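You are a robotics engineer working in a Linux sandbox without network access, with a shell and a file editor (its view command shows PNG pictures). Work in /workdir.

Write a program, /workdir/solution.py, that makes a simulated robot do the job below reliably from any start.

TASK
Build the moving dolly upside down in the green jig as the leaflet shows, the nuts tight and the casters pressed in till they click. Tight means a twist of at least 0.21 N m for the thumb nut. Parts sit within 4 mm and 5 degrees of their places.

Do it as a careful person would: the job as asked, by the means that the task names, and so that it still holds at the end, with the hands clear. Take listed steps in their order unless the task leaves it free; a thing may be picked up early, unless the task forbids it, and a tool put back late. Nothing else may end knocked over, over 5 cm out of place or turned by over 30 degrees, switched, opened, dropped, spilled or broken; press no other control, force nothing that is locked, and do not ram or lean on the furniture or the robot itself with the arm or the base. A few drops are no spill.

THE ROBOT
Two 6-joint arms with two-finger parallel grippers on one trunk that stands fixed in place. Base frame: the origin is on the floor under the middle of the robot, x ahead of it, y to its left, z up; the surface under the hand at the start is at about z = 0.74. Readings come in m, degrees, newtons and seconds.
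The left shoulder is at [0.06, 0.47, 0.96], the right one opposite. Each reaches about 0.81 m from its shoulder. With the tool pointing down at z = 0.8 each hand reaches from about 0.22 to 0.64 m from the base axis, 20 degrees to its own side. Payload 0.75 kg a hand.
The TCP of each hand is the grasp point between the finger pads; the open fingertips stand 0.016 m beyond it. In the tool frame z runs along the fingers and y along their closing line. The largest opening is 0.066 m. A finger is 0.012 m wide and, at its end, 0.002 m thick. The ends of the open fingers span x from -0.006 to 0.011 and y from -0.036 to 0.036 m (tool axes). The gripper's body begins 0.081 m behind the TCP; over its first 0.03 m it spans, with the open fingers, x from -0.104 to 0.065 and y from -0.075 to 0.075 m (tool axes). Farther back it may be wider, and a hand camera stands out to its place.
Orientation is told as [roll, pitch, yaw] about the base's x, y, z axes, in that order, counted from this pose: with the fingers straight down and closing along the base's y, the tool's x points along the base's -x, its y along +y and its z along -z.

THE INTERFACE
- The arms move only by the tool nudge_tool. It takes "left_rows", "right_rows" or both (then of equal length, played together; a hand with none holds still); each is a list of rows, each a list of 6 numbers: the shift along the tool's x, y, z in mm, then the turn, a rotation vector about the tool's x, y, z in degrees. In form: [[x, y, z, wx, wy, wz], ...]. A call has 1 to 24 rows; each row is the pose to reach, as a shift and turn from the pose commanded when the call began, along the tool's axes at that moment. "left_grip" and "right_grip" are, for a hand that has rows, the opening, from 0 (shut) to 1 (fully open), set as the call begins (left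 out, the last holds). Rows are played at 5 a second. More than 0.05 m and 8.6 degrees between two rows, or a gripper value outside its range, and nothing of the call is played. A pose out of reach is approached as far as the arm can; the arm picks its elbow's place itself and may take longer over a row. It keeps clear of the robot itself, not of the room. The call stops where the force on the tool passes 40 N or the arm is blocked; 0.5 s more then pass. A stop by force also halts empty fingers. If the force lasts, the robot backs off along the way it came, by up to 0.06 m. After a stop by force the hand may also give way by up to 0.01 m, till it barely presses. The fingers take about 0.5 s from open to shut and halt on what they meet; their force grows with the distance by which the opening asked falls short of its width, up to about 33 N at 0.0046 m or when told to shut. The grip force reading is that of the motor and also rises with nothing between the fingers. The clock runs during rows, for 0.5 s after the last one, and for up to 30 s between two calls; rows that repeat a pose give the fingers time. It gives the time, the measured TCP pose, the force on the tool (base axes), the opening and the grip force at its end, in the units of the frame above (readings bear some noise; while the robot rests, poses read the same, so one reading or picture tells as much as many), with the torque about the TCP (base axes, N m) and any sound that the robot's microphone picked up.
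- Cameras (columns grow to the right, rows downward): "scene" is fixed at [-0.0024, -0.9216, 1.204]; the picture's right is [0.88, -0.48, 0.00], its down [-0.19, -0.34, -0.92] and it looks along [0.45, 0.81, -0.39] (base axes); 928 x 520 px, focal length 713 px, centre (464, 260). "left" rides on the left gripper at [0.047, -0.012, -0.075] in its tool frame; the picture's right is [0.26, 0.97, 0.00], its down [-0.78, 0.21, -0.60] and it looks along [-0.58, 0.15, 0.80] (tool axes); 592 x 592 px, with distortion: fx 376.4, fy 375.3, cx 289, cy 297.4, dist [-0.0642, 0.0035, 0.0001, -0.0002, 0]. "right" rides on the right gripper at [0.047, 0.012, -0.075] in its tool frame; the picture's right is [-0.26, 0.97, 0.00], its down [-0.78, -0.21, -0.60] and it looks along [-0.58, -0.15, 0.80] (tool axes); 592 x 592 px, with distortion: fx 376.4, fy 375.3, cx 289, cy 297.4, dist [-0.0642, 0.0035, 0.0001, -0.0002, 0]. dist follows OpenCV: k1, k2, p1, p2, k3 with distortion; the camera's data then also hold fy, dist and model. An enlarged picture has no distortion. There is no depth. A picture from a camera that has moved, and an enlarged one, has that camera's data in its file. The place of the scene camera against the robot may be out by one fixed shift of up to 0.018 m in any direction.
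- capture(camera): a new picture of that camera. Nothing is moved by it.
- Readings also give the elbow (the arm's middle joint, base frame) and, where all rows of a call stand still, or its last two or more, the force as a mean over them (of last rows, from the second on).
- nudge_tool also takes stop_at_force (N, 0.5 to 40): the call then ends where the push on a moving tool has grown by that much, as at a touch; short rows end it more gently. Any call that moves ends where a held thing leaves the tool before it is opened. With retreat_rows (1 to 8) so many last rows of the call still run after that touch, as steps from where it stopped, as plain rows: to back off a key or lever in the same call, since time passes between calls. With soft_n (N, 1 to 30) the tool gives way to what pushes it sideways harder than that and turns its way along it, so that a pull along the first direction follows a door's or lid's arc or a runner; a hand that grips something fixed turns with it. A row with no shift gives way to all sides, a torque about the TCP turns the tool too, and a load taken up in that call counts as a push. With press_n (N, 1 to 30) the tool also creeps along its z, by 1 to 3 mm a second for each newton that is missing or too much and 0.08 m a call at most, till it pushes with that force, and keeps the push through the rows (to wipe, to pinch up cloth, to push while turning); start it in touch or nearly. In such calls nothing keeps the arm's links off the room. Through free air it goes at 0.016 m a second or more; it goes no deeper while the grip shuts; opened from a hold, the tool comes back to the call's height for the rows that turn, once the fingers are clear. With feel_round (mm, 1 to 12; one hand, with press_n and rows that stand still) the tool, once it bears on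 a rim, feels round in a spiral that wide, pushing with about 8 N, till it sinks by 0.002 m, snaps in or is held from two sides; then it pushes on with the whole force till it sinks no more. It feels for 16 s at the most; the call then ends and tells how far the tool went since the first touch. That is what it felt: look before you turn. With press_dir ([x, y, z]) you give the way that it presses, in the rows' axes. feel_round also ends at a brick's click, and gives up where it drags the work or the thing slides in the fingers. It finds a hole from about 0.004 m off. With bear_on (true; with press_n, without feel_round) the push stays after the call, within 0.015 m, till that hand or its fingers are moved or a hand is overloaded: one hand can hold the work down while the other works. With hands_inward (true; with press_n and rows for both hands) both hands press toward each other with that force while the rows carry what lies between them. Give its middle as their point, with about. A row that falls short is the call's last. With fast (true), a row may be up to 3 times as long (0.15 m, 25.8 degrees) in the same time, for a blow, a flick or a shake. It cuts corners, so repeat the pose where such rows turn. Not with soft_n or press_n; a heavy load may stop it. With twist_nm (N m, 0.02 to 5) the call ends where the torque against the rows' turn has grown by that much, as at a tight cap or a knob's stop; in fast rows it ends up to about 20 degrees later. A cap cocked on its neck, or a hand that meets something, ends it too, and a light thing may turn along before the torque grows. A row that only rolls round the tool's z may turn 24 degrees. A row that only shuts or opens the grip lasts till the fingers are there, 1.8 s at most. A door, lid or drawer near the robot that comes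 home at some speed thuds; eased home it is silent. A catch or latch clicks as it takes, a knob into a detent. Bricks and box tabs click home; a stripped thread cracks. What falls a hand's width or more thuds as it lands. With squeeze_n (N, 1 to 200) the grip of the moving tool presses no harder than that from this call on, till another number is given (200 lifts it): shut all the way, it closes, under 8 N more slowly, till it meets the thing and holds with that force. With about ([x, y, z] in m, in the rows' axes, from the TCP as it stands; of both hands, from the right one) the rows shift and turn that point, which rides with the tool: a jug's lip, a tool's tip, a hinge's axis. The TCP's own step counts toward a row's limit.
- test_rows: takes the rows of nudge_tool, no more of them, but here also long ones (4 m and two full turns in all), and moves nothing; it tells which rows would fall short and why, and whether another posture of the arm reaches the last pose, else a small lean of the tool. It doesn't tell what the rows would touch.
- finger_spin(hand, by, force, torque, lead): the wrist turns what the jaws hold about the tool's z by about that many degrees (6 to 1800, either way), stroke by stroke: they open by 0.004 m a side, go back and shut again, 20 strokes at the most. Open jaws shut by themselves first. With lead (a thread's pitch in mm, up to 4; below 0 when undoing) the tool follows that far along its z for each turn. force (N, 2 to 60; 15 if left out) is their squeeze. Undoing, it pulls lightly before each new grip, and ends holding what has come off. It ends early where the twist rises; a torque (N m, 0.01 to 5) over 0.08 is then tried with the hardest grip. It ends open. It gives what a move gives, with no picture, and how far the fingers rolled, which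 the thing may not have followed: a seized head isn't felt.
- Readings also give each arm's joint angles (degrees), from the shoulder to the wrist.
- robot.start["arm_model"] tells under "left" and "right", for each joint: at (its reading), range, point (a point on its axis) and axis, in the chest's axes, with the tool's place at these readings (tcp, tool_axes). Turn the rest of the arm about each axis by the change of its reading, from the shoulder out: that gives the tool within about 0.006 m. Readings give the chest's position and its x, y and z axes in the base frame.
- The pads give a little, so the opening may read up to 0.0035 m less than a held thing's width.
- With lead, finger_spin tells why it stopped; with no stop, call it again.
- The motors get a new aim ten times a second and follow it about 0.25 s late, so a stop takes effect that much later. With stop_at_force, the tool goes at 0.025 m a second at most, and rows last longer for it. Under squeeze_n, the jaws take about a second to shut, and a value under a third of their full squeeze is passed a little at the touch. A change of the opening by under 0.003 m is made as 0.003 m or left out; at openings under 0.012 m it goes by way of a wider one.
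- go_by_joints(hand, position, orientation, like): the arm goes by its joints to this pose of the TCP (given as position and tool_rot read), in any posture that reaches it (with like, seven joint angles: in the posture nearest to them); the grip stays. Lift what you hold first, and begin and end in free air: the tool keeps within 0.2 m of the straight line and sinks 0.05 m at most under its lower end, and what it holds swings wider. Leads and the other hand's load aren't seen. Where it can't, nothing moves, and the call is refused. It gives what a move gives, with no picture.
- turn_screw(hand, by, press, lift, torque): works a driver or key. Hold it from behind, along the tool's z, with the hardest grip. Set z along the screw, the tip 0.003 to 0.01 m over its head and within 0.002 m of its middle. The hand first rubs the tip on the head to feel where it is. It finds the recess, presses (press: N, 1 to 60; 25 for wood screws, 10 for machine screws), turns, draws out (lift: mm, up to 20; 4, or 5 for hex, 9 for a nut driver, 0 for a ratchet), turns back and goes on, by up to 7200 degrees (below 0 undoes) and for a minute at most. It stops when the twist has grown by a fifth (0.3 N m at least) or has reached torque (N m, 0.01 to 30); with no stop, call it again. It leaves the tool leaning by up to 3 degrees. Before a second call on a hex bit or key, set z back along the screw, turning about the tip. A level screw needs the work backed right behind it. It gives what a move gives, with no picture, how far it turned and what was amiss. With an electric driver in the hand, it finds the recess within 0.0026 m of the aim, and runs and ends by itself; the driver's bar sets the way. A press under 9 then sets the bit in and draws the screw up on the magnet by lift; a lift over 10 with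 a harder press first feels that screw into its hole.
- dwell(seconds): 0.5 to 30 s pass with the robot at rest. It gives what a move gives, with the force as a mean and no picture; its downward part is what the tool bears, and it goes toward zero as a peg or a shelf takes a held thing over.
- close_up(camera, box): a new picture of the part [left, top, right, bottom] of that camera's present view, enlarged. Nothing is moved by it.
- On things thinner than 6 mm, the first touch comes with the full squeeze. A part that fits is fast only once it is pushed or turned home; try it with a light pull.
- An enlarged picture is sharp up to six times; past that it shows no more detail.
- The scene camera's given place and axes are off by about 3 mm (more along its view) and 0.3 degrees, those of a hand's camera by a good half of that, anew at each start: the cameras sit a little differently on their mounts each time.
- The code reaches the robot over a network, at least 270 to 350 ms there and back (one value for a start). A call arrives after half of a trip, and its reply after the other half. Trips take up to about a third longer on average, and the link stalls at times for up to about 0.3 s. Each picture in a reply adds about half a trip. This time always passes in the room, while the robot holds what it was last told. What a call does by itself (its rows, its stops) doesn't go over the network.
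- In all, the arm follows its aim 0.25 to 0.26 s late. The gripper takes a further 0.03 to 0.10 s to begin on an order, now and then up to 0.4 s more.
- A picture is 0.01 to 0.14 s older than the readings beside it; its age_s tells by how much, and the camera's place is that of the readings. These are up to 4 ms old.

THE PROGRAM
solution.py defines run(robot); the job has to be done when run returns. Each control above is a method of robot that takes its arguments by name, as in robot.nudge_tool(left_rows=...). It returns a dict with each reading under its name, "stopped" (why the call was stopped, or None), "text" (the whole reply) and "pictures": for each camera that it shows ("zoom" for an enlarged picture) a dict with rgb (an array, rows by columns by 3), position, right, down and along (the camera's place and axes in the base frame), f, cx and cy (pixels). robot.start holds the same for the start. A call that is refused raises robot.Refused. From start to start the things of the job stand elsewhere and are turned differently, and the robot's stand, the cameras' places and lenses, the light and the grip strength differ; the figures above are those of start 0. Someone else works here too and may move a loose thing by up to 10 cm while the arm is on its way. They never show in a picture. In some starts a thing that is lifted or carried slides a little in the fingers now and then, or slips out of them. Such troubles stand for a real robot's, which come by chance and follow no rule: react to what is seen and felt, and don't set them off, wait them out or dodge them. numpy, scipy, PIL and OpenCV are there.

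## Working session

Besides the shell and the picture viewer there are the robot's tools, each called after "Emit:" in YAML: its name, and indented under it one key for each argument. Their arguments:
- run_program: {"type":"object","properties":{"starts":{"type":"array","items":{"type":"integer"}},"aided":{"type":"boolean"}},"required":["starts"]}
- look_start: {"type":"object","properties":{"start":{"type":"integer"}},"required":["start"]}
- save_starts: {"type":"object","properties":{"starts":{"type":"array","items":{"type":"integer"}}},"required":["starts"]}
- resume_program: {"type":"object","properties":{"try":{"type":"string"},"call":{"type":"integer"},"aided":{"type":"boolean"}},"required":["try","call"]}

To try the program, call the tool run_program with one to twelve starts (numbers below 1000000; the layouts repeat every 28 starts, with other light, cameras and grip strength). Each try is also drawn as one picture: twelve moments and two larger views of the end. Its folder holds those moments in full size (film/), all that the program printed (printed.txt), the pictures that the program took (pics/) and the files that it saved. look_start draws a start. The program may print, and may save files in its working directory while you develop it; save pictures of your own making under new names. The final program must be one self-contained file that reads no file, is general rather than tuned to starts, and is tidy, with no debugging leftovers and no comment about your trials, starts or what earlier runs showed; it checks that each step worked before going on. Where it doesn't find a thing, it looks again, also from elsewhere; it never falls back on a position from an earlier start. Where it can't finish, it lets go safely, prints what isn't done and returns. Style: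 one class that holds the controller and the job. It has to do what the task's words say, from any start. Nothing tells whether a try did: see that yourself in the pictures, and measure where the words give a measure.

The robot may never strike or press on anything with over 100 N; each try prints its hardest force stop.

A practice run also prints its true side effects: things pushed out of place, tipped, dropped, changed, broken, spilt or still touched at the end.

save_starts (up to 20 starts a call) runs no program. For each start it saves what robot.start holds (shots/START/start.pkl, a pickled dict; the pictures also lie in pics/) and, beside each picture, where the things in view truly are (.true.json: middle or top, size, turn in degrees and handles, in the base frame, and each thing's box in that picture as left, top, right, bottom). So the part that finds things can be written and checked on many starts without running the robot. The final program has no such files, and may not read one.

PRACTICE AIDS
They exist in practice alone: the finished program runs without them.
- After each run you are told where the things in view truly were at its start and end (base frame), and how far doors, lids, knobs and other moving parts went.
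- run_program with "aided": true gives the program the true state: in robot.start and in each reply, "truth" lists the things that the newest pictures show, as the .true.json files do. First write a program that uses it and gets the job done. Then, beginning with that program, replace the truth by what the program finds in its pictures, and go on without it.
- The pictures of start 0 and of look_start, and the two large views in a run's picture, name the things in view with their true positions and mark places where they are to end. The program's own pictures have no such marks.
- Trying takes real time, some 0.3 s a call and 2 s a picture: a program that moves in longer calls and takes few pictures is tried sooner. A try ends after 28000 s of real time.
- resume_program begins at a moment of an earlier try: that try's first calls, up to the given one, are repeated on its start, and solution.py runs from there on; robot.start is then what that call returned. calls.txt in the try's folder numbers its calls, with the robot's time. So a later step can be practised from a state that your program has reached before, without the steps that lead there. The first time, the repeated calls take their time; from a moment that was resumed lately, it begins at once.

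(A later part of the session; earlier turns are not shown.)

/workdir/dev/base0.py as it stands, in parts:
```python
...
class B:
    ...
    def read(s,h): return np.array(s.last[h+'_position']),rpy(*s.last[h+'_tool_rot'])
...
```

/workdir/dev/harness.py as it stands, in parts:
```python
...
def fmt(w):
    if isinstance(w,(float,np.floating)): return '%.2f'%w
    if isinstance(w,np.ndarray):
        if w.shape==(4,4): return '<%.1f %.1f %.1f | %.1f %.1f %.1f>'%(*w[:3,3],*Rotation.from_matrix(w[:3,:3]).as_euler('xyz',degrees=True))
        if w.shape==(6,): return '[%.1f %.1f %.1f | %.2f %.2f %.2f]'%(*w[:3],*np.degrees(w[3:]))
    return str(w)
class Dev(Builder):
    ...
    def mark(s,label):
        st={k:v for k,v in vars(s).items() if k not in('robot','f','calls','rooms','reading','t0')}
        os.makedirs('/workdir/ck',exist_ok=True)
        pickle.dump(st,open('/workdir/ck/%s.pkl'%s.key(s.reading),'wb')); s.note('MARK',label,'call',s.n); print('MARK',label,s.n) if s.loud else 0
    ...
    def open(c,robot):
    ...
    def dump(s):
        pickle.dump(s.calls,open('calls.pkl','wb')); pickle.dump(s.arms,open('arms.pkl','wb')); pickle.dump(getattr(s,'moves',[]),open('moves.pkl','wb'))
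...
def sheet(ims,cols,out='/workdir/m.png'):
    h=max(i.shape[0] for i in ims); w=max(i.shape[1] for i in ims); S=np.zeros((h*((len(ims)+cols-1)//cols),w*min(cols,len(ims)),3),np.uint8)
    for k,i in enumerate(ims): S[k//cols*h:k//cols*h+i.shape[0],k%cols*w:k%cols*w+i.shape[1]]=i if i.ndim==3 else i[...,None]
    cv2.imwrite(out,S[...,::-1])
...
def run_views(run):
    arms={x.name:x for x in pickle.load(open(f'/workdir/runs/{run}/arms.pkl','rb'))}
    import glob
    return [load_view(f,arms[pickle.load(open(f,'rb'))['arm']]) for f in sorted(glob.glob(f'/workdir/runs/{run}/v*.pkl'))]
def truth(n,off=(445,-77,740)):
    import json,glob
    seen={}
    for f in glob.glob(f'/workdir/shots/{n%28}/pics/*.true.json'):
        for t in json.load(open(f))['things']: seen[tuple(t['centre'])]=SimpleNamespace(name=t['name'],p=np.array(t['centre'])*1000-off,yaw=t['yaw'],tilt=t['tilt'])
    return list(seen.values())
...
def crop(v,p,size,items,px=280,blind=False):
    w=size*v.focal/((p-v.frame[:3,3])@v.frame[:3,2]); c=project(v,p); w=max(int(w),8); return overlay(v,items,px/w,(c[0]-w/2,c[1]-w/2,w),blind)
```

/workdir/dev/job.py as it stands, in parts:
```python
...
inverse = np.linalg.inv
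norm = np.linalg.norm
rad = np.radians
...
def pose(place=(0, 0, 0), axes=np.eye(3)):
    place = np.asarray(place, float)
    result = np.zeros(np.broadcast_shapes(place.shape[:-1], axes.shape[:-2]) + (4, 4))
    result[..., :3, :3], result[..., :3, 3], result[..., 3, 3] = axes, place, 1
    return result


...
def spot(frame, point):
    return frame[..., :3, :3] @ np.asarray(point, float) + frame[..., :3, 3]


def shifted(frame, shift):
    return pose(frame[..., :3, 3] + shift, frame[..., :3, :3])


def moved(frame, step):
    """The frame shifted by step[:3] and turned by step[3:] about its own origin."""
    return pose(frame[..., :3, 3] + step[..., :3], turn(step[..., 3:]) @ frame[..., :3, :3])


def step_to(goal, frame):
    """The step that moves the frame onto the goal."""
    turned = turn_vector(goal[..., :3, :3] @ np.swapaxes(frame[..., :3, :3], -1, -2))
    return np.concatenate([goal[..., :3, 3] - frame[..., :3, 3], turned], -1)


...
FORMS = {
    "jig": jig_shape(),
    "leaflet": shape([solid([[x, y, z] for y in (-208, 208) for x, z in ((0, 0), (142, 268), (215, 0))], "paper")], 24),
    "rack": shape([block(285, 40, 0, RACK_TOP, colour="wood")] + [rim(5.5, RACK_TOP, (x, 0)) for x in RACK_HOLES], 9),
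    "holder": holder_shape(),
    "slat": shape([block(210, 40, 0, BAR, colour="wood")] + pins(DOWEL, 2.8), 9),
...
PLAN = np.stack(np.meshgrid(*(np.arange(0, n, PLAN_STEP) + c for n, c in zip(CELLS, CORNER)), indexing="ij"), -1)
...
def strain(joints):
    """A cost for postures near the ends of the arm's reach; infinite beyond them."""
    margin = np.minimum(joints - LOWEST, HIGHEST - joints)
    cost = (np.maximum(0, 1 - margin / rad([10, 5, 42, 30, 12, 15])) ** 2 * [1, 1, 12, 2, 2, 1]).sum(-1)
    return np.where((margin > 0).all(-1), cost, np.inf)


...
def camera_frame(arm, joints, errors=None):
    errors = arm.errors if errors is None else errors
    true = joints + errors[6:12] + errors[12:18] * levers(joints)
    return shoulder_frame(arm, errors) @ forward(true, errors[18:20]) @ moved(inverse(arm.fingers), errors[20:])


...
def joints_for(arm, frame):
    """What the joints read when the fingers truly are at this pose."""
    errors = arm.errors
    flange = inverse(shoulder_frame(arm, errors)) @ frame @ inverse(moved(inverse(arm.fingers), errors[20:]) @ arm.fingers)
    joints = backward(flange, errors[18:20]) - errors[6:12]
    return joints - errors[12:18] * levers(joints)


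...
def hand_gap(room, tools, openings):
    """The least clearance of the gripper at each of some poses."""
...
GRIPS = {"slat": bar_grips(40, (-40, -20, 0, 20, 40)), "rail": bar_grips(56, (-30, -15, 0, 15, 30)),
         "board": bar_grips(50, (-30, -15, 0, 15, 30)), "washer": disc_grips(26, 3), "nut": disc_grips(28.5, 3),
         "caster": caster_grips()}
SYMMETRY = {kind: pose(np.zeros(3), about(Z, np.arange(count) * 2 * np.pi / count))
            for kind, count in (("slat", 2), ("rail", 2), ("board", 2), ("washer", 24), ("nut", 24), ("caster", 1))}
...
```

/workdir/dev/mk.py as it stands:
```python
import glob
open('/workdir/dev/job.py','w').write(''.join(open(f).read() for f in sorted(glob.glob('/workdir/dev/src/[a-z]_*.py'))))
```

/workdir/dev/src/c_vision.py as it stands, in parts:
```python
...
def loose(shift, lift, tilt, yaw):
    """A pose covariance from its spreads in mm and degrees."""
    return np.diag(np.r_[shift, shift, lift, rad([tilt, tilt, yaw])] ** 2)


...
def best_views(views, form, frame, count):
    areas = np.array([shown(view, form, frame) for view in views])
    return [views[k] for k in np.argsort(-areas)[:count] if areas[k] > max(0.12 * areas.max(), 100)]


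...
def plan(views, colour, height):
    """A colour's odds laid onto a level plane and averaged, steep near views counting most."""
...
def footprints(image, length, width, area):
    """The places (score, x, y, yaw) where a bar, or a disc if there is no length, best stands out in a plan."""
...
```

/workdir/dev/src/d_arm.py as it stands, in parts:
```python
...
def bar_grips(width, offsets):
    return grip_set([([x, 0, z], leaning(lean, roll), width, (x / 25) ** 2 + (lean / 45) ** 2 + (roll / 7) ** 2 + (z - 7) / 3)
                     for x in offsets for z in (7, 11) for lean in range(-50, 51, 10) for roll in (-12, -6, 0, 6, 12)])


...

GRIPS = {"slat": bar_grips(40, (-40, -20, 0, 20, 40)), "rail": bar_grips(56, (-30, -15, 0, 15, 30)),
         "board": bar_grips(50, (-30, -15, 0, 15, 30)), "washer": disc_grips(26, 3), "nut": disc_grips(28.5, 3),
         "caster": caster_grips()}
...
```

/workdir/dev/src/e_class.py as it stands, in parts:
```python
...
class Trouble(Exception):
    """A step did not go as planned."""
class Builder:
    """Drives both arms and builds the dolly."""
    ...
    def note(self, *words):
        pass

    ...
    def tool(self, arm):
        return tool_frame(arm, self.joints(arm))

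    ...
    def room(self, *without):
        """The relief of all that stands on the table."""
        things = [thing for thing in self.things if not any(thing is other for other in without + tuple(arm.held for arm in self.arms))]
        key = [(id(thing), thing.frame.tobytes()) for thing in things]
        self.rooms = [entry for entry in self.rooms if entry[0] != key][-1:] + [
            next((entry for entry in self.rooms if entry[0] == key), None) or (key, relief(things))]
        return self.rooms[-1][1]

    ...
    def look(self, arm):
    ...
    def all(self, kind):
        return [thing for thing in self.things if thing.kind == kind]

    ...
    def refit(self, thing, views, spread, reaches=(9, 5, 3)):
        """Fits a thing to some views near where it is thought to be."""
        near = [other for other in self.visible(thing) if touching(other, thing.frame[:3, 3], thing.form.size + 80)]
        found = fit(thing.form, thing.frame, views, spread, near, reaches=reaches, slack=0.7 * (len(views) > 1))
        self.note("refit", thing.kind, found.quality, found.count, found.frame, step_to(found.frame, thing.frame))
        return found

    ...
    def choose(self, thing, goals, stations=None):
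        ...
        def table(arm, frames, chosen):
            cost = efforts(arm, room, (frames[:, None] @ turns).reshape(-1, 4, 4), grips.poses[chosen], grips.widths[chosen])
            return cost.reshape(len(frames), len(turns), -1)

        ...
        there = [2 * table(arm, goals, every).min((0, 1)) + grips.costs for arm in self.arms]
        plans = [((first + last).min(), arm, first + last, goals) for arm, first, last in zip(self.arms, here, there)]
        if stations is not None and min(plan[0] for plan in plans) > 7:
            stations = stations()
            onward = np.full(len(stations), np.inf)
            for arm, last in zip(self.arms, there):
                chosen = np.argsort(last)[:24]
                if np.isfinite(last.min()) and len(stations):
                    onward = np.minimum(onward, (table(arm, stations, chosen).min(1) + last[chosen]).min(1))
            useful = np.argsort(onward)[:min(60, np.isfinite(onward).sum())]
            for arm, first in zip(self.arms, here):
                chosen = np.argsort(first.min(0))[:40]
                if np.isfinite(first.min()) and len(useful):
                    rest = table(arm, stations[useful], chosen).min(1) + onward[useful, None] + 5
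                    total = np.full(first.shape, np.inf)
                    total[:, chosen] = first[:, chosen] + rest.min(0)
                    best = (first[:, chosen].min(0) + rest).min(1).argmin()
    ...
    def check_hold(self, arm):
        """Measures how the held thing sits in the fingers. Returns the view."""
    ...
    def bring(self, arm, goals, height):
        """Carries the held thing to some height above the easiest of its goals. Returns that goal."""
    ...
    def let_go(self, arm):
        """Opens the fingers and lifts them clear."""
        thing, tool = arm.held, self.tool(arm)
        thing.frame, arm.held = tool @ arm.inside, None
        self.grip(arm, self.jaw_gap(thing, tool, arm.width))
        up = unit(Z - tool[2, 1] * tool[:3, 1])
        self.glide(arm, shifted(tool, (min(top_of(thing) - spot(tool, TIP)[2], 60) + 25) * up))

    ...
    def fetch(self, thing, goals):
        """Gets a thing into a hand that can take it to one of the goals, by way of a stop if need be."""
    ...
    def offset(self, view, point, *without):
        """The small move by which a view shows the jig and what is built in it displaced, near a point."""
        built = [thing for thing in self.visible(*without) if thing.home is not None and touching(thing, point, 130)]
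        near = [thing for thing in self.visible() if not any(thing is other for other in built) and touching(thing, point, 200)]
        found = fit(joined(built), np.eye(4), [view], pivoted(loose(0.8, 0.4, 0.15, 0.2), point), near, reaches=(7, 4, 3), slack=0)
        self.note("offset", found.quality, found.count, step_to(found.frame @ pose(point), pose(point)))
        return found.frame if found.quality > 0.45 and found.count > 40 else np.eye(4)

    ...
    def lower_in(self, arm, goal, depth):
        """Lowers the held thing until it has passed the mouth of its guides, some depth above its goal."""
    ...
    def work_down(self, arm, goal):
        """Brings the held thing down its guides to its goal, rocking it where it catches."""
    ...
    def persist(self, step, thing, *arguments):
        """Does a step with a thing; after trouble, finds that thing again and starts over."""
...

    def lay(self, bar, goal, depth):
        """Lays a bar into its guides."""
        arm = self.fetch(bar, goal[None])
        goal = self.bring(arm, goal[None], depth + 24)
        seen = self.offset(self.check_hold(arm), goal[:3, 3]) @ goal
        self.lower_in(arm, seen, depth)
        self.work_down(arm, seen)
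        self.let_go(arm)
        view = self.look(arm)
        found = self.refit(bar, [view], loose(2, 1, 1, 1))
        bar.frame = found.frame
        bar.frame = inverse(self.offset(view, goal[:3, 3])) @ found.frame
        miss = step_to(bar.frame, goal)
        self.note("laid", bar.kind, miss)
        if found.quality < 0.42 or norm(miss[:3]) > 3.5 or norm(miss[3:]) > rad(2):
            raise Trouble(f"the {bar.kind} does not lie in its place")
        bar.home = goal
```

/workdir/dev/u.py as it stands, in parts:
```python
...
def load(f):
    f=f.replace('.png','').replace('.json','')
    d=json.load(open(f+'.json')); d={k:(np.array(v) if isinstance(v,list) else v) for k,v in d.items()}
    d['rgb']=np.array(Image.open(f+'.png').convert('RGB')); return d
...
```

```bash
cd /workdir && for r in 1 4; do grep -E "TROUBLE|MARK|locate|laid|over |>>|offset" runs/022_start$r/log.txt | cut -c1-130; done
```

```text
  63  144.5 c18 MARK survey call 63
  73  160.8 c18 offset 0.68 110 [0.3 0.2 0.0 | 0.01 -0.02 -0.08]
  77  166.8 c18 over [-0.9 -0.0 5.1 | 1.02 1.90 -0.16]
  81  173.1 c18 over [0.4 0.2 2.5 | 0.02 0.60 0.01]
  83  175.0 c19 over [1.5 0.6 1.0 | -0.23 -0.13 -0.18]
  86  179.8 c19 offset 0.66 167 [0.0 -0.2 -0.2 | 0.01 0.03 -0.07]
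  86  179.8 c19 laid rail [1.0 0.7 0.9 | 0.06 0.09 -0.15]
  86  179.8 c19 MARK placed rail call 86
  98  209.5 c20 offset 0.51 187 [0.4 -0.3 0.4 | 0.00 -0.06 0.05]
 102  215.6 c20 over [0.4 0.9 4.4 | -0.44 0.09 -0.13]
 104  217.6 c20 over [0.4 0.9 0.4 | 0.11 -0.20 0.03]
 107  222.9 c20 offset 0.53 430 [0.3 -0.3 0.3 | -0.09 -0.04 -0.14]
 107  222.9 c20 laid slat [0.6 0.6 -0.4 | 0.08 -0.20 0.20]
 107  222.9 c20 MARK placed slat call 107
 120  256.1 c22 offset 0.60 228 [0.5 -0.1 0.2 | -0.03 -0.06 0.04]
 124  262.3 c22 over [1.0 -0.3 4.3 | -0.03 -2.01 0.04]
 128  268.8 c22 over [1.8 -1.3 4.9 | -0.00 -1.76 0.02]
 132  275.1 c22 over [0.3 -2.9 7.9 | -0.58 0.14 -0.05]
 136  281.3 c23 over [3.0 -0.8 6.0 | -0.36 -1.23 -0.12]
 140  287.7 c23 over [-1.0 -0.7 3.4 | -0.31 -0.36 -0.11]
 142  289.7 c23 over [-1.2 -0.3 0.2 | -0.15 0.11 -0.19]
 145  294.5 c23 offset 0.64 381 [-0.0 -0.0 -0.9 | 0.12 -0.09 0.06]
 145  294.5 c23 laid rail [-0.7 0.5 0.3 | 0.35 0.17 -0.26]
 145  294.5 c23 MARK placed rail call 145
 172  352.8 c26 offset 0.67 339 [0.6 0.0 0.8 | 0.05 0.07 -0.01]
 176  359.0 c26 over [-0.2 0.4 28.8 | 0.06 -0.73 0.05]
 178  362.3 c26 over [0.7 0.8 1.2 | -0.04 0.30 0.21]
 181  366.3 c26 offset 0.66 530 [0.7 0.2 1.2 | 0.29 -0.07 0.06]
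 181  366.3 c26 laid board [0.7 0.7 0.2 | -0.35 -0.03 0.17]
 181  366.3 c26 MARK placed board call 181
 192  391.4 c27 offset 0.67 77 [0.0 -0.0 0.1 | -0.00 -0.02 -0.13]
 196  397.5 c27 over [0.0 1.4 25.2 | 0.30 -1.16 -0.19]
 198  400.4 c28 over [0.8 -1.8 1.6 | -0.01 0.17 -0.03]
 201  404.4 c28 offset 0.69 310 [0.3 -0.6 0.3 | 0.05 0.00 -0.12]
 201  404.4 c28 laid board [0.3 -0.6 0.5 | 0.07 -0.19 -0.10]
 201  404.4 c28 MARK placed board call 201
 202  410.4 c28 MARK bars call 202
  63  148.6 c21 MARK survey call 63
  73  164.6 c22 offset 0.72 107 [0.1 0.3 0.1 | -0.00 0.00 0.01]
  77  170.8 c22 over [0.1 -0.6 2.3 | 0.18 -0.01 -0.21]
  79  172.6 c22 over [0.9 0.1 0.2 | -0.11 -0.10 -0.03]
  82  177.8 c22 offset 0.69 185 [0.1 -0.1 -0.2 | -0.01 0.04 -0.02]
  82  177.8 c22 laid rail [0.3 0.8 0.4 | 0.26 -0.06 0.02]
  82  177.8 c22 MARK placed rail call 82
  94  207.9 c24 offset 0.52 206 [0.3 -0.3 0.1 | -0.01 -0.05 0.07]
  98  214.1 c24 over [-1.0 -0.4 2.9 | -0.50 0.50 -0.01]
 100  216.1 c24 over [0.0 0.5 -0.9 | -0.19 -0.10 0.21]
 103  220.5 c24 offset 0.57 394 [0.1 -0.2 -0.1 | -0.06 -0.01 -0.09]
 103  220.5 c24 laid slat [0.2 0.5 -0.8 | -0.09 -0.22 0.34]
 103  220.5 c24 MARK placed slat call 103
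 107  232.8 c25 TROUBLE the rail is not where it was
 114  247.8 c26 locate rail 0.62 <125.2 369.2 -0.6 | -0.3 -0.0 1.3>
 124  266.9 c27 offset 0.56 154 [-0.0 -0.5 0.1 | 0.00 -0.04 0.02]
 128  273.1 c27 over [1.9 -0.5 7.0 | -0.16 -0.59 0.02]
 132  279.5 c27 over [2.5 -0.8 5.9 | -0.56 -1.14 -0.02]
 136  285.9 c28 over [1.4 -2.9 7.6 | -0.73 -0.30 0.28]
 140  292.3 c28 over [2.3 -0.7 5.4 | -0.48 -1.38 -0.02]
 144  298.9 c28 over [-2.1 1.3 0.8 | -0.03 -0.31 -0.12]
 146  300.9 c28 over [-0.4 -0.4 -0.2 | 0.27 -0.06 -0.11]
 149  306.1 c28 offset 0.60 359 [0.0 0.1 0.0 | 0.05 -0.10 0.07]
 149  306.1 c28 laid rail [0.4 -0.5 -0.2 | 0.38 -0.04 -0.16]
 149  306.1 c28 MARK placed rail call 149
 176  365.0 c31 offset 0.69 349 [0.2 0.0 0.6 | 0.19 0.09 0.08]
 180  371.2 c31 over [1.3 0.5 30.7 | 0.14 -0.87 -0.06]
 182  374.6 c31 over [0.0 0.6 1.0 | -0.07 0.80 0.10]
 185  378.8 c31 offset 0.65 603 [-0.1 0.4 1.2 | 0.37 0.05 0.17]
 185  378.8 c31 laid board [0.0 0.3 -0.4 | -0.44 0.08 0.08]
 185  378.8 c31 MARK placed board call 185
 199  415.9 c33 offset 0.57 74 [0.0 -0.3 0.3 | -0.00 -0.03 -0.15]
 203  422.2 c33 over [0.1 0.2 29.1 | -0.01 0.55 0.04]
 205  425.4 c33 over [0.6 -0.6 0.2 | -0.12 0.01 0.29]
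 208  429.5 c33 offset 0.59 310 [0.2 -0.4 0.7 | 0.11 -0.06 -0.15]
 208  429.5 c33 laid board [0.7 -0.3 -0.1 | -0.13 -0.05 0.24]
 208  429.5 c33 MARK placed board call 208
 209  435.5 c33 MARK bars call 209
```

```bash
cd /workdir && sed -n '/fetch slat/,/placed slat/p' runs/022_start2/log.txt | cut -c1-150 | head -30;  sed -n '/fetch rail left/,/placed rail/p' runs/022_start2/log.txt | grep -E "follow|over" | cut -c14-100 | tail -32
```

```text
  82  176.6 c21 fetch slat right <-48.3 2.9 24.7 | 167.3 -19.5 4.3> <-40.0 -220.0 0.0 | 0.0 0.0 0.0>
  84  182.0 c21 refit slat 0.79 202 <184.4 -18.8 0.2 | -0.4 -0.1 93.1> [0.1 -0.2 0.5 | -0.07 0.10 -0.02]
  85  184.6 c21 follow [-0.6 0.9 0.7 | 0.10 0.05 0.19]
  86  186.3 c21 follow [-0.6 0.0 -1.3 | -0.08 -0.22 0.08]
  87  187.9 c21 follow [-1.1 0.4 0.3 | -0.02 -0.13 -0.13]
  88  189.9 c22 closed 40.50 33.00 [-0.9 -1.3 -3.0 | -0.07 0.02 -0.16]
  90  192.1 c22 held slat 39.90 0.75 223 <180.0 -23.4 15.1 | -7.9 4.0 91.4> [3.4 -0.5 -0.9 | -3.34 -8.57 -0.98]
  90  192.1 c22 bring 0.08 <-40.0 -220.0 0.0 | 0.0 0.0 180.0>
  93  199.5 c22 held slat 39.60 0.73 221 <-38.9 -219.4 21.7 | -0.4 0.3 -180.0> [0.2 0.2 -0.3 | 0.51 -0.43 -0.09]
  94  201.7 c22 follow [-0.9 1.1 -1.4 | -0.25 0.18 0.13]
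  97  207.2 c22 plans [ 0. inf]
  97  207.2 c22 fetch slat right <-3.0 0.0 23.0 | 180.0 0.0 -0.0> <0.0 0.0 12.0 | 0.0 0.0 0.0>
  99  209.5 c22 refit slat 0.81 236 <-39.5 -219.6 -0.9 | -0.2 -0.0 -179.8> [-0.1 0.0 -0.6 | 0.21 -0.12 -0.04]
 100  212.0 c22 follow [-1.1 1.0 -0.6 | -0.19 0.07 0.17]
 101  213.7 c22 follow [0.2 -2.2 -0.4 | 0.21 0.25 -0.18]
 102  215.3 c22 follow [0.1 -0.8 0.1 | 0.03 0.18 -0.09]
 103  217.2 c22 closed 39.30 32.80 [-0.6 -0.3 -0.3 | 0.08 0.01 0.19]
 105  219.5 c22 held slat 39.30 0.80 278 <-39.5 -219.2 28.2 | 0.0 0.1 -179.4> [1.0 0.3 0.5 | 0.05 -0.14 -0.04]
 105  219.5 c23 bring 0.05 <0.0 0.0 12.0 | 0.0 0.0 180.0>
 107  224.2 c23 held slat 39.30 0.80 277 <1.3 -1.1 43.3 | -0.0 -0.1 179.8> [0.2 -0.0 -0.1 | -0.01 0.04 -0.00]
 107  224.2 c23 offset 0.57 189 [0.7 -0.1 0.2 | -0.02 -0.07 0.01]
 108  226.7 c23 follow [-2.2 0.6 -2.0 | -0.02 0.23 0.07]
 109  228.3 c23 follow [-0.2 -0.0 -0.2 | -0.18 -0.01 0.03]
 111  230.3 c23 held slat 39.30 0.80 280 <1.0 0.7 17.5 | -0.4 -1.5 -179.7> [-0.3 0.0 0.0 | 0.11 1.70 0.05]
 111  230.3 c23 over [0.3 0.8 5.3 | 0.44 1.59 0.30]
 112  233.0 c23 follow [1.7 -1.6 0.3 | -0.04 -0.07 -0.20]
 113  234.6 c23 follow [-1.3 1.3 0.0 | -0.11 0.20 0.07]
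 115  236.7 c23 held slat 39.30 0.80 279 <0.4 0.5 17.3 | -0.3 -1.6 -179.7> [-0.3 0.0 0.0 | 0.13 1.82 -0.01]
 115  236.7 c23 over [-0.4 0.6 5.1 | 0.35 1.69 0.27]
 116  239.3 c23 follow [-0.9 -0.4 -0.2 | -0.15 -0.16 -0.07]
24 follow [-0.0 0.2 -0.3 | 0.10 -0.16 0.20]
25 follow [0.5 2.5 -2.2 | 0.10 0.42 0.14]
25 follow [0.0 0.4 -1.0 | 0.30 -0.03 0.13]
25 over [0.7 -1.3 4.0 | 0.28 -1.85 -0.05]
25 follow [-0.2 0.7 -1.5 | -0.14 0.14 0.29]
25 follow [-1.2 -0.9 0.0 | 0.17 -0.16 -0.44]
25 over [1.6 -0.8 4.6 | -0.07 -1.36 0.03]
25 follow [1.4 -0.4 0.6 | -0.07 -0.05 0.06]
25 follow [-1.1 -0.2 -0.6 | 0.08 -0.12 -0.03]
25 over [0.8 -1.1 5.1 | 0.16 -1.10 0.00]
25 follow [-0.3 0.4 -0.4 | 0.03 -0.02 -0.10]
25 follow [0.9 1.2 -0.2 | -0.01 -0.07 -0.09]
25 over [1.5 -0.4 5.2 | -0.05 -1.14 0.22]
25 follow [-0.3 0.4 -0.6 | 0.02 0.24 0.09]
25 follow [-0.5 -0.9 1.3 | 0.07 0.07 -0.00]
25 over [-1.4 -0.6 4.0 | 0.26 -1.14 -0.02]
25 follow [-1.9 -2.8 0.8 | -0.15 0.03 -0.30]
25 follow [-0.1 -0.4 1.0 | 0.12 -0.27 -0.09]
26 over [1.8 -1.0 5.3 | 0.07 -1.05 0.27]
26 follow [-0.4 1.5 -1.6 | 0.09 0.20 0.09]
26 follow [0.5 0.2 0.3 | -0.13 -0.16 -0.04]
26 over [-0.1 -1.2 6.0 | -0.20 -0.88 0.07]
26 follow [0.7 -0.9 0.5 | 0.06 0.17 0.05]
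26 follow [-0.5 -0.0 -0.3 | 0.07 -0.18 -0.17]
26 over [-0.7 -2.1 7.3 | -0.40 -0.06 0.02]
26 follow [-0.1 0.5 -0.4 | 0.25 -0.04 0.10]
26 follow [-0.4 0.5 -0.2 | 0.07 -0.02 -0.12]
26 over [2.8 -1.0 7.2 | -0.63 -0.11 0.33]
26 follow [-0.5 -1.1 -0.2 | -0.14 0.08 0.09]
26 follow [0.2 0.3 0.8 | 0.18 -0.01 -0.03]
26 over [-1.3 0.1 4.0 | -0.64 0.23 0.12]
26 over [-0.7 -0.7 -0.4 | -0.15 0.04 0.19]
```

```bash
cd /workdir && python3 - <<'E'
p='dev/src/e_class.py'; s=open(p).read()
s=s.replace("(table(arm, stations, chosen).min(1) + last[chosen]).min(1))","(table(arm, stations, chosen).min(1) + (last + grips.costs)[chosen]).min(1))")
a=s.index("    def lay(self")
s=s[:a]+'''    def lay(self, thing, goal, depth):
        """Lays a thing into its guides, whose mouth is some depth above its goal."""
        arm = self.fetch(thing, goal[None])
        goal = self.bring(arm, goal[None], depth + 24)
        seen = self.offset(self.check_hold(arm), goal[:3, 3]) @ goal
        self.lower_in(arm, seen, depth)
        self.work_down(arm, seen)
        self.let_go(arm)
        view = self.look(arm)
        found = self.refit(thing, [view], loose(2, 1, 1, 1))
        thing.frame = found.frame
        thing.frame = inverse(self.offset(view, goal[:3, 3])) @ found.frame
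        miss = step_to(thing.frame, goal)
        self.note("laid", thing.kind, miss)
        long = thing.form.size > 100
        if found.quality < 0.42 or norm(miss[:3]) > 3.5 or norm(miss[3:5 + long]) > rad(2 if long else 5):
            raise Trouble(f"the {thing.kind} does not lie in its place")
        thing.home, thing.frame = goal, moved(goal, miss * [1, 1, 0, 0, 0, 1])
'''
open(p,'w').write(s)
p='dev/src/d_arm.py'; s=open(p).read()
s=s.replace('''bar_grips(40, (-40, -20, 0, 20, 40)), "rail": bar_grips(56, (-30, -15, 0, 15, 30))''','''bar_grips(40, (-80, -60, -40, -20, 0, 20, 40, 60, 80)), "rail": bar_grips(56, (-50, -30, -15, 0, 15, 30, 50))''')
s=s.replace('''bar_grips(50, (-30, -15, 0, 15, 30))''','''bar_grips(50, (-50, -30, -15, 0, 15, 30, 50))''')
open(p,'w').write(s)
E
python3 dev/mk.py
cat > solution.py <<'E'
import sys; sys.path.insert(0,'/workdir/dev')
from harness import *
def studs(b):
    S=[spot(r.frame,[x,0,0]) for r in b.all('rail') for x in (-78,78)]
    return sorted(S,key=lambda p:(round(p[1]/100),p[0]))
def run(robot):
    b,resumed=Dev.open(robot)
    try:
        for t in b.things:
            if t.home is not None: t.frame=moved(t.home,step_to(t.frame,t.home)*[1,1,0,0,0,1])
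        for p in studs(b):
            w=max([t for t in b.all('washer') if t.home is None],key=lambda t:t.score)
            b.persist(b.lay,w,pose([p[0],p[1],52]),15.5)
            b.mark('placed washer')
    except Trouble as e: b.note('TROUBLE',e); print(e)
    finally: b.dump()
E
cat > dev/lg <<'E'
#!/bin/bash
# lg RUN [pattern]
grep -E "${2:-.}" /workdir/runs/$1/log.txt | sed -E 's/^ *([0-9]+) +([0-9]+)\.[0-9] c[0-9]+/\1 \2s/' | cut -c1-${W:-150}
E
chmod +x dev/lg
```

```text
(no output)
```

Emit:
resume_program:
  try: "022_start1"
  call: 202

```text
start 1: the program ran to its end; ended at 514 s after 42 calls; force stops 0; side effects: none; picture: runs/023_start1/film.png
truly, at the start (base frame, m): middle slat middle [0.625, -0.126, 0.759], turned -3.0 degrees; carpeted rail middle [0.379, -0.32, 0.767], turned -90.0 degrees; long board middle [0.495, 0.145, 0.749], turned 1.0 degrees; carpeted rail middle [0.514, 0.36, 0.767], turned 51.0 degrees; long board middle [0.473, 0.223, 0.749], turned 2.0 degrees; washer middle [0.36, -0.493, 0.757], turned -90.0 degrees; washer middle [0.42, -0.493, 0.757], turned -90.0 degrees; washer middle [0.48, -0.493, 0.757], turned -90.0 degrees; washer middle [0.524, -0.495, 0.753], turned -90.0 degrees; thumb nut middle [0.63, -0.283, 0.747], turned -17.0 degrees; caster middle [0.545, -0.293, 0.755], turned -92.0 degrees; thumb nut middle [0.429, -0.443, 0.747], turned 120.0 degrees; caster middle [0.284, -0.465, 0.755], turned -34.0 degrees; thumb nut middle [0.62, -0.494, 0.747], turned 113.0 degrees; caster middle [0.622, -0.389, 0.755], turned -4.0 degrees; thumb nut middle [0.533, -0.454, 0.747], turned 163.0 degrees
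truly, at the end (base frame, m): middle slat middle [0.445, -0.078, 0.771], turned -90.0 degrees; carpeted rail middle [0.445, -0.178, 0.779], turned -90.0 degrees; long board middle [0.524, -0.077, 0.783], turned -90.0 degrees; carpeted rail middle [0.446, 0.022, 0.779], turned -90.0 degrees; long board middle [0.368, -0.079, 0.783], turned 90.0 degrees; washer middle [0.36, -0.493, 0.757], turned -90.0 degrees; washer middle [0.42, -0.493, 0.757], turned -90.0 degrees; washer middle [0.48, -0.493, 0.757], turned -90.0 degrees; washer middle [0.524, -0.495, 0.753], turned -90.0 degrees; thumb nut middle [0.63, -0.283, 0.747], turned -17.0 degrees; caster middle [0.545, -0.293, 0.755], turned -92.0 degrees; thumb nut middle [0.429, -0.443, 0.747], turned 120.0 degrees; caster middle [0.284, -0.465, 0.755], turned -34.0 degrees; thumb nut middle [0.62, -0.494, 0.747], turned 113.0 degrees; caster middle [0.622, -0.389, 0.755], turned -4.0 degrees; thumb nut middle [0.533, -0.454, 0.747], turned 163.0 degrees
no arm can take the washer where it has to go
```

```bash
cd /workdir; dev/lg 023_start1 | head; cat > /tmp/a.py <<'E'
import sys,glob; sys.path.insert(0,'/workdir/dev')
from harness import *
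def ck(t):
    f=min(glob.glob('/workdir/ck/*.pkl'),key=lambda f:abs(float(os.path.basename(f).split('_')[0])-t))
    b=Builder.__new__(Builder); vars(b).update(pickle.load(open(f,'rb'))); b.rooms=[]; b.note=lambda *w:print('  ',*map(fmt,w)); return b
b=ck(410.4)
w=b.all('washer')[0]; print(fmt(w.frame)); G=GRIPS['washer']; room=b.room(w)
for fr in (w.frame,pose([-78,-100,52])):
    t=fr@SYMMETRY['washer'][:,None]@G.poses
    print(hand_gap(room,t[:,10],33).round(1)); print(strain(joints_for(b.right,t[:,10])).round(1))
E
python3 /tmp/a.py
```

```text
202 410s resumed /workdir/ck/410.4_0.25_-0.50.pkl 1.44
202 410s plans [inf inf]
202 410s TROUBLE no arm can take the washer where it has to go
208 424s locate washer 0.73 <78.4 -416.6 13.1 | 8.2 -18.8 -1.4>
208 424s plans [inf inf]
208 424s TROUBLE no arm can take the washer where it has to go
215 442s locate washer 0.78 <34.6 -414.5 17.5 | 1.2 0.3 0.0>
215 442s plans [inf inf]
215 442s TROUBLE no arm can take the washer where it has to go
223 461s locate washer 0.75 <78.6 -416.6 13.3 | 9.1 -18.2 -1.5>
<34.5 -414.4 16.6 | 0.5 -0.3 -0.0>
[6.8 6.9 6.  6.9 6.9 7.  6.9 6.9 6.8 6.8 6.  6.8 6.9 6.  6.9 6.9 7.  7.  7.  6.9 6.9 6.8 6.8 6. ]
[0.  0.  0.  0.  0.  0.  0.  0.  0.  0.  0.2 inf inf 0.2 0.  0.  0.  0.  0.  0.  0.  0.  0.  0. ]
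[-2.6 -2.6 -2.6 -2.6 -2.6 -2.7 -2.7 -2.7 -2.7 -2.7 -2.7 -2.7 -2.6 -2.6 -2.6 -2.6 -2.7 -2.7 -2.7 -2.7 -2.7 -2.7 -2.7 -2.6]
[0.  0.  0.  0.  0.  0.  0.  0.  0.  0.  0.  0.  0.  0.  inf inf 0.4 0.  0.  0.  0.  0.  0.  0. ]
```

```bash
cd /workdir && python3 - <<'E'
p='dev/src/e_class.py'; s=open(p).read()
s=s.replace('''    def lay(self, thing, goal, depth):
        """Lays a thing into its guides, whose mouth is some depth above its goal."""
        arm = self.fetch(thing, goal[None])
        goal = self.bring(arm, goal[None], depth + 24)
        seen = self.offset(self.check_hold(arm), goal[:3, 3]) @ goal
        self.lower_in(arm, seen, depth)
        self.work_down(arm, seen)
        self.let_go(arm)
''','''    def lay(self, thing, seat, depth, fall=0):
        """Lays a thing into guides whose mouth is some depth above its seat; it may slide down the last bit."""
        goal, depth = shifted(seat, fall * Z), depth - fall
        arm = self.fetch(thing, goal[None])
        goal = self.bring(arm, goal[None], depth + 24)
        seen = self.offset(self.check_hold(arm), goal[:3, 3]) @ goal
        self.lower_in(arm, seen, depth)
        self.work_down(arm, seen)
        self.let_go(arm)
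        thing.frame, goal = shifted(thing.frame, -fall * Z), shifted(goal, -fall * Z)
''')
open(p,'w').write(s)
E
cat >> dev/harness.py <<'E'
class Dry(Builder):
    """planning-only dry run from a checkpoint"""
    loud=True
    @classmethod
    def at(c,t):
        import glob
        f=min(glob.glob('/workdir/ck/*.pkl'),key=lambda f:abs(float(os.path.basename(f).split('_')[0])-t))
        b=c.__new__(c); vars(b).update(pickle.load(open(f,'rb'))); b.rooms=[]; b.clock=0; b.reading={'right_gripper_force':0,'left_gripper_force':0,'t':0}
        for a in b.arms: a.q=a.aim; a.open=66
        for t in b.things:
            if t.kind in FORMS: t.form=FORMS[t.kind]
        return b
    def note(s,*w):
        if s.loud and w[0] not in('follow','closed','over','held'): print('  %.0f'%s.clock,*map(fmt,w))
    def mark(s,l): s.note('MARK',l)
    def dump(s): pass
    def joints(s,arm): return arm.q
    def opening(s,arm): return arm.width if arm.held else arm.open
    def anchor(s,arm): pass
    def send(s,arm,commands,grip=None,**k):
        arm.q=arm.aim; s.clock+=0.2*len(commands)+1
        if grip is not None: arm.open=grip
        return {'stopped':None,'text':''}
    def look(s,arm): s.clock+=.6; return SimpleNamespace(frame=camera_frame(arm,arm.q))
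    def refit(s,thing,views,spread,reaches=0): return SimpleNamespace(frame=thing.frame,quality=.8,count=100)
    def offset(s,*a): return np.eye(4)
    def relocate(s,thing): thing.score=.8
    def check_hold(s,arm): arm.held.frame=s.tool(arm)@arm.inside; return s.look(arm)
E
python3 dev/mk.py; sed -i 's/15.5)$/15.5,6)/' solution.py
cat > dev/dry.py <<'E'
import sys; sys.path.insert(0,'/workdir/dev'); sys.path.insert(0,'/workdir')
import harness,solution
b=harness.Dry.at(float(sys.argv[1])); harness.Dev.open=classmethod(lambda c,r:(b,True)); solution.run(None)
E
time python3 dev/dry.py 410.4
```

```text
  0 plans [0.94  inf]
  0 fetch washer right <1.0 0.0 13.0 | 180.0 0.0 180.0> <-77.0 -99.1 58.0 | 0.0 0.0 0.0>
  14 bring 0.51 <-77.0 -99.1 58.0 | 0.0 0.0 15.0>
  31 laid washer [0.0 0.0 -1.5 | 0.00 -0.00 0.00]
  31 MARK placed washer
  31 plans [0.94  inf]
  31 fetch washer right <1.0 0.0 13.0 | 180.0 0.0 180.0> <79.0 -99.5 58.0 | 0.0 0.0 0.0>
  45 bring 0.52 <79.0 -99.5 58.0 | 0.0 0.0 90.0>
  64 laid washer [0.0 0.0 -1.5 | 0.00 -0.00 0.00]
  64 MARK placed washerTraceback (most recent call last):
  File "/workdir/dev/dry.py", line 3, in <module>
    b=harness.Dry.at(float(sys.argv[1])); harness.Dev.open=classmethod(lambda c,r:(b,True)); solution.run(None)
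                                                                                             ~~~~~~~~~~~~^^^^^^
  File "/workdir/solution.py", line 12, in run
    w=max([t for t in b.all('washer') if t.home is None],key=lambda t:t.score)
ValueError: max() iterable argument is empty

real	0m1.508s
user	0m1.316s
sys	0m0.177s
```

```bash
cd /workdir && for r in 1 2 4 5; do echo $r; dev/lg 022_start$r "^ *62 " | grep -E "washer|nut|caster|holder" | awk '{printf "%s %s,%s,%s %s; ", $3,$4,$5,$6,$NF} END {print ""}'; done; cat > /tmp/a.py <<'E'
import sys; sys.path.insert(0,'/workdir/dev')
from harness import *
V=run_views('022_start1')[:28]
f=pose([4,-416,0])
B=best_views(V,FORMS['holder'],f,4)
sheet([crop(v,np.array([4,-416,10]),300,[],450,True) for v in B],2)
E
python3 /tmp/a.py
```

```text
1
holder <4.6,-414.4,0.2 0.54; caster <173.9,-295.0,16.2 0.65; caster <116.1,-212.5,15.3 0.62; caster <-155.6,-371.3,15.4 0.58; caster <286.2,-277.2,15.1 0.57; nut <87.5,-376.3,7.3 0.65; nut <-16.2,-365.1,7.2 0.64; nut <174.7,-416.6,7.7 0.64; nut <185.2,-205.7,7.4 0.61; washer <34.5,-414.4,16.6 0.76; washer <-25.5,-414.4,16.4 0.75; 
2
holder <5.1,-414.6,-0.2 0.53; caster <135.2,-361.2,16.3 0.66; caster <-155.4,-174.2,16.8 0.64; caster <210.4,-331.0,16.3 0.62; caster <-169.2,-360.9,18.3 0.43; nut <269.0,-429.4,7.0 0.64; nut <191.8,-172.8,7.9 0.64; nut <180.2,-247.3,8.0 0.62; nut <84.6,-257.9,7.8 0.58; washer <-24.6,-413.1,17.0 0.79; washer <95.1,-414.5,16.8 0.79; washer <35.0,-414.3,17.1 0.78; washer <-85.0,-414.2,16.5 0.76; 
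4
holder <4.7,-414.8,-0.3 0.54; caster <-49.1,-354.5,15.8 0.70; caster <-142.8,-109.9,16.1 0.64; caster <268.7,-318.1,15.8 0.59; caster <-181.0,-482.3,17.6 0.44; nut <174.1,-373.7,7.5 0.68; nut <-161.2,-382.3,7.5 0.64; nut <191.5,-216.5,7.6 0.64; nut <212.9,-310.1,7.6 0.63; washer <-25.0,-414.4,16.7 0.80; washer <95.1,-414.5,16.6 0.80; washer <34.9,-414.5,16.7 0.79; washer <-85.0,-414.5,16.4 0.78; 
5
holder <4.6,-415.3,-0.1 0.58; caster <117.3,-362.0,16.1 0.72; caster <318.6,-248.2,15.6 0.62; caster <242.1,-398.7,14.4 0.62; caster <-147.9,-284.4,15.3 0.62; nut <112.3,-210.6,7.6 0.67; nut <171.6,-139.4,7.7 0.67; nut <-147.7,-373.5,7.5 0.66; nut <-119.4,-452.8,7.1 0.66; washer <34.7,-414.9,17.0 0.79; washer <77.2,-420.3,13.0 0.78; washer <-85.4,-415.0,16.0 0.77; 
```

View /workdir/m.png

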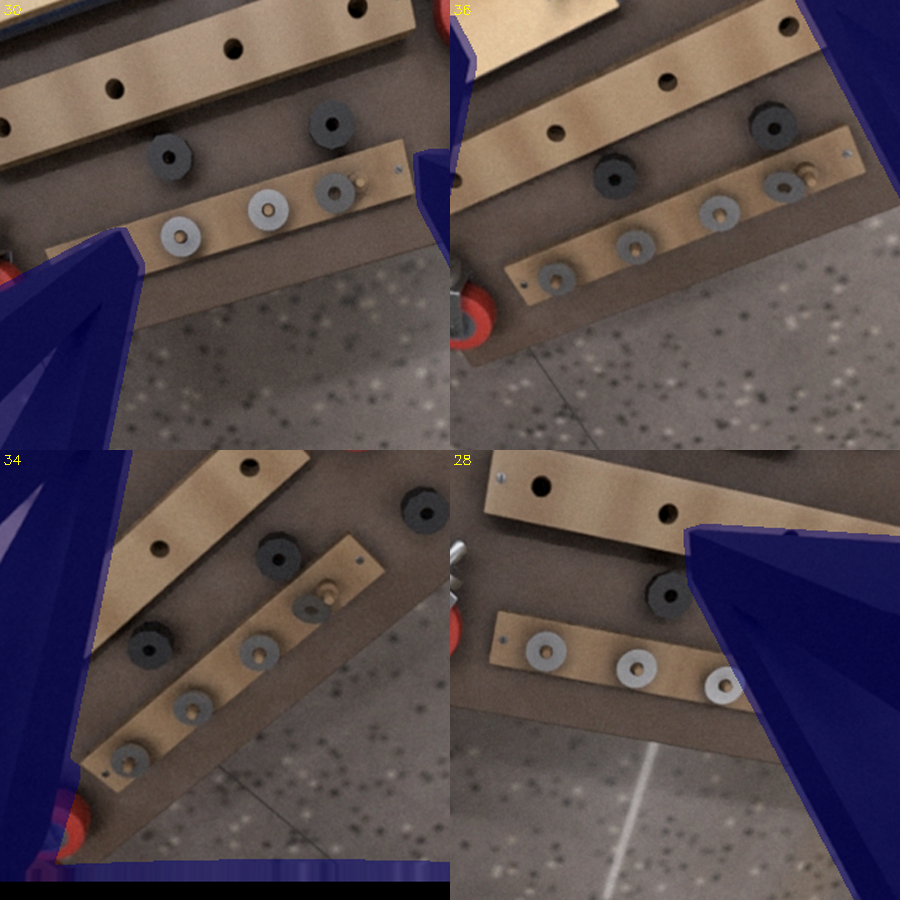

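```bash
cd /workdir && cat > /tmp/a.py <<'E'
import sys,glob; sys.path.insert(0,'/workdir/dev')
from harness import *
ims=[]
for run in ['022_start1','022_start5','011_start7','011_start10','011_start11','011_start3','011_start9']:
    if not os.path.exists(f'runs/{run}/arms.pkl'): continue
    n=int(run.split('start')[1]); V=run_views(run)[:28]
    area=(np.abs(PLAN[...,0]-4)<150)&(np.abs(PLAN[...,1]+416)<36)
    T=[t.p for t in truth(n) if t.name=='washer']
    g=plan(V,'grey',15)
    print(run,[(round(float(s),2),int(x),int(y),int(min(norm(p[:2]-[x,y]) for p in T))) for s,x,y,_ in footprints(g,0,26,area)])
    i,j=np.nonzero(area); sl=(slice(i.min()-10,i.max()+10),slice(j.min()-10,j.max()+10))
    ims+=[cv2.resize(np.uint8(127+127*x[sl].T),None,fx=4,fy=4) for x in (g,plan(V,'tan',15))]
sheet(ims,2)
E
python3 /tmp/a.py
```

```text
022_start1 [(0.75, 33, -416, 2), (0.75, -27, -416, 2), (0.72, -87, -416, 2), (0.63, 78, -416, 2), (0.6, 87, -383, 35)]
022_start5 [(0.81, -120, -449, 48), (0.8, -87, -416, 2), (0.79, 36, -416, 1), (0.77, 78, -419, 2), (0.76, -9, -416, 1), (0.44, -144, -383, 67), (0.15, 102, -383, 45)]
011_start10 [(0.77, -27, -416, 2), (0.76, -87, -419, 3), (0.65, 108, -383, 34), (0.63, 84, -395, 22), (0.49, 48, -416, 3), (0.27, 99, -422, 8), (0.19, 66, -404, 18)]
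011_start11 [(0.8, -42, -383, 37), (0.77, -144, -401, 60), (0.77, -27, -416, 2), (0.77, -144, -434, 61), (0.76, -87, -416, 2), (0.74, 33, -416, 2), (0.67, 96, -416, 0), (0.53, 69, -401, 30), (0.19, -129, -419, 44), (0.16, 78, -383, 37), (0.16, 60, -440, 34)]
011_start3 [(0.81, -24, -416, 1), (0.81, 96, -416, 1), (0.79, -84, -416, 1), (0.76, 54, -419, 2), (0.6, -144, -401, 60)]
011_start9 [(0.79, -27, -416, 2), (0.79, -69, -413, 1), (0.78, 96, -416, 1), (0.78, 36, -416, 1), (0.25, -144, -383, 81)]
```

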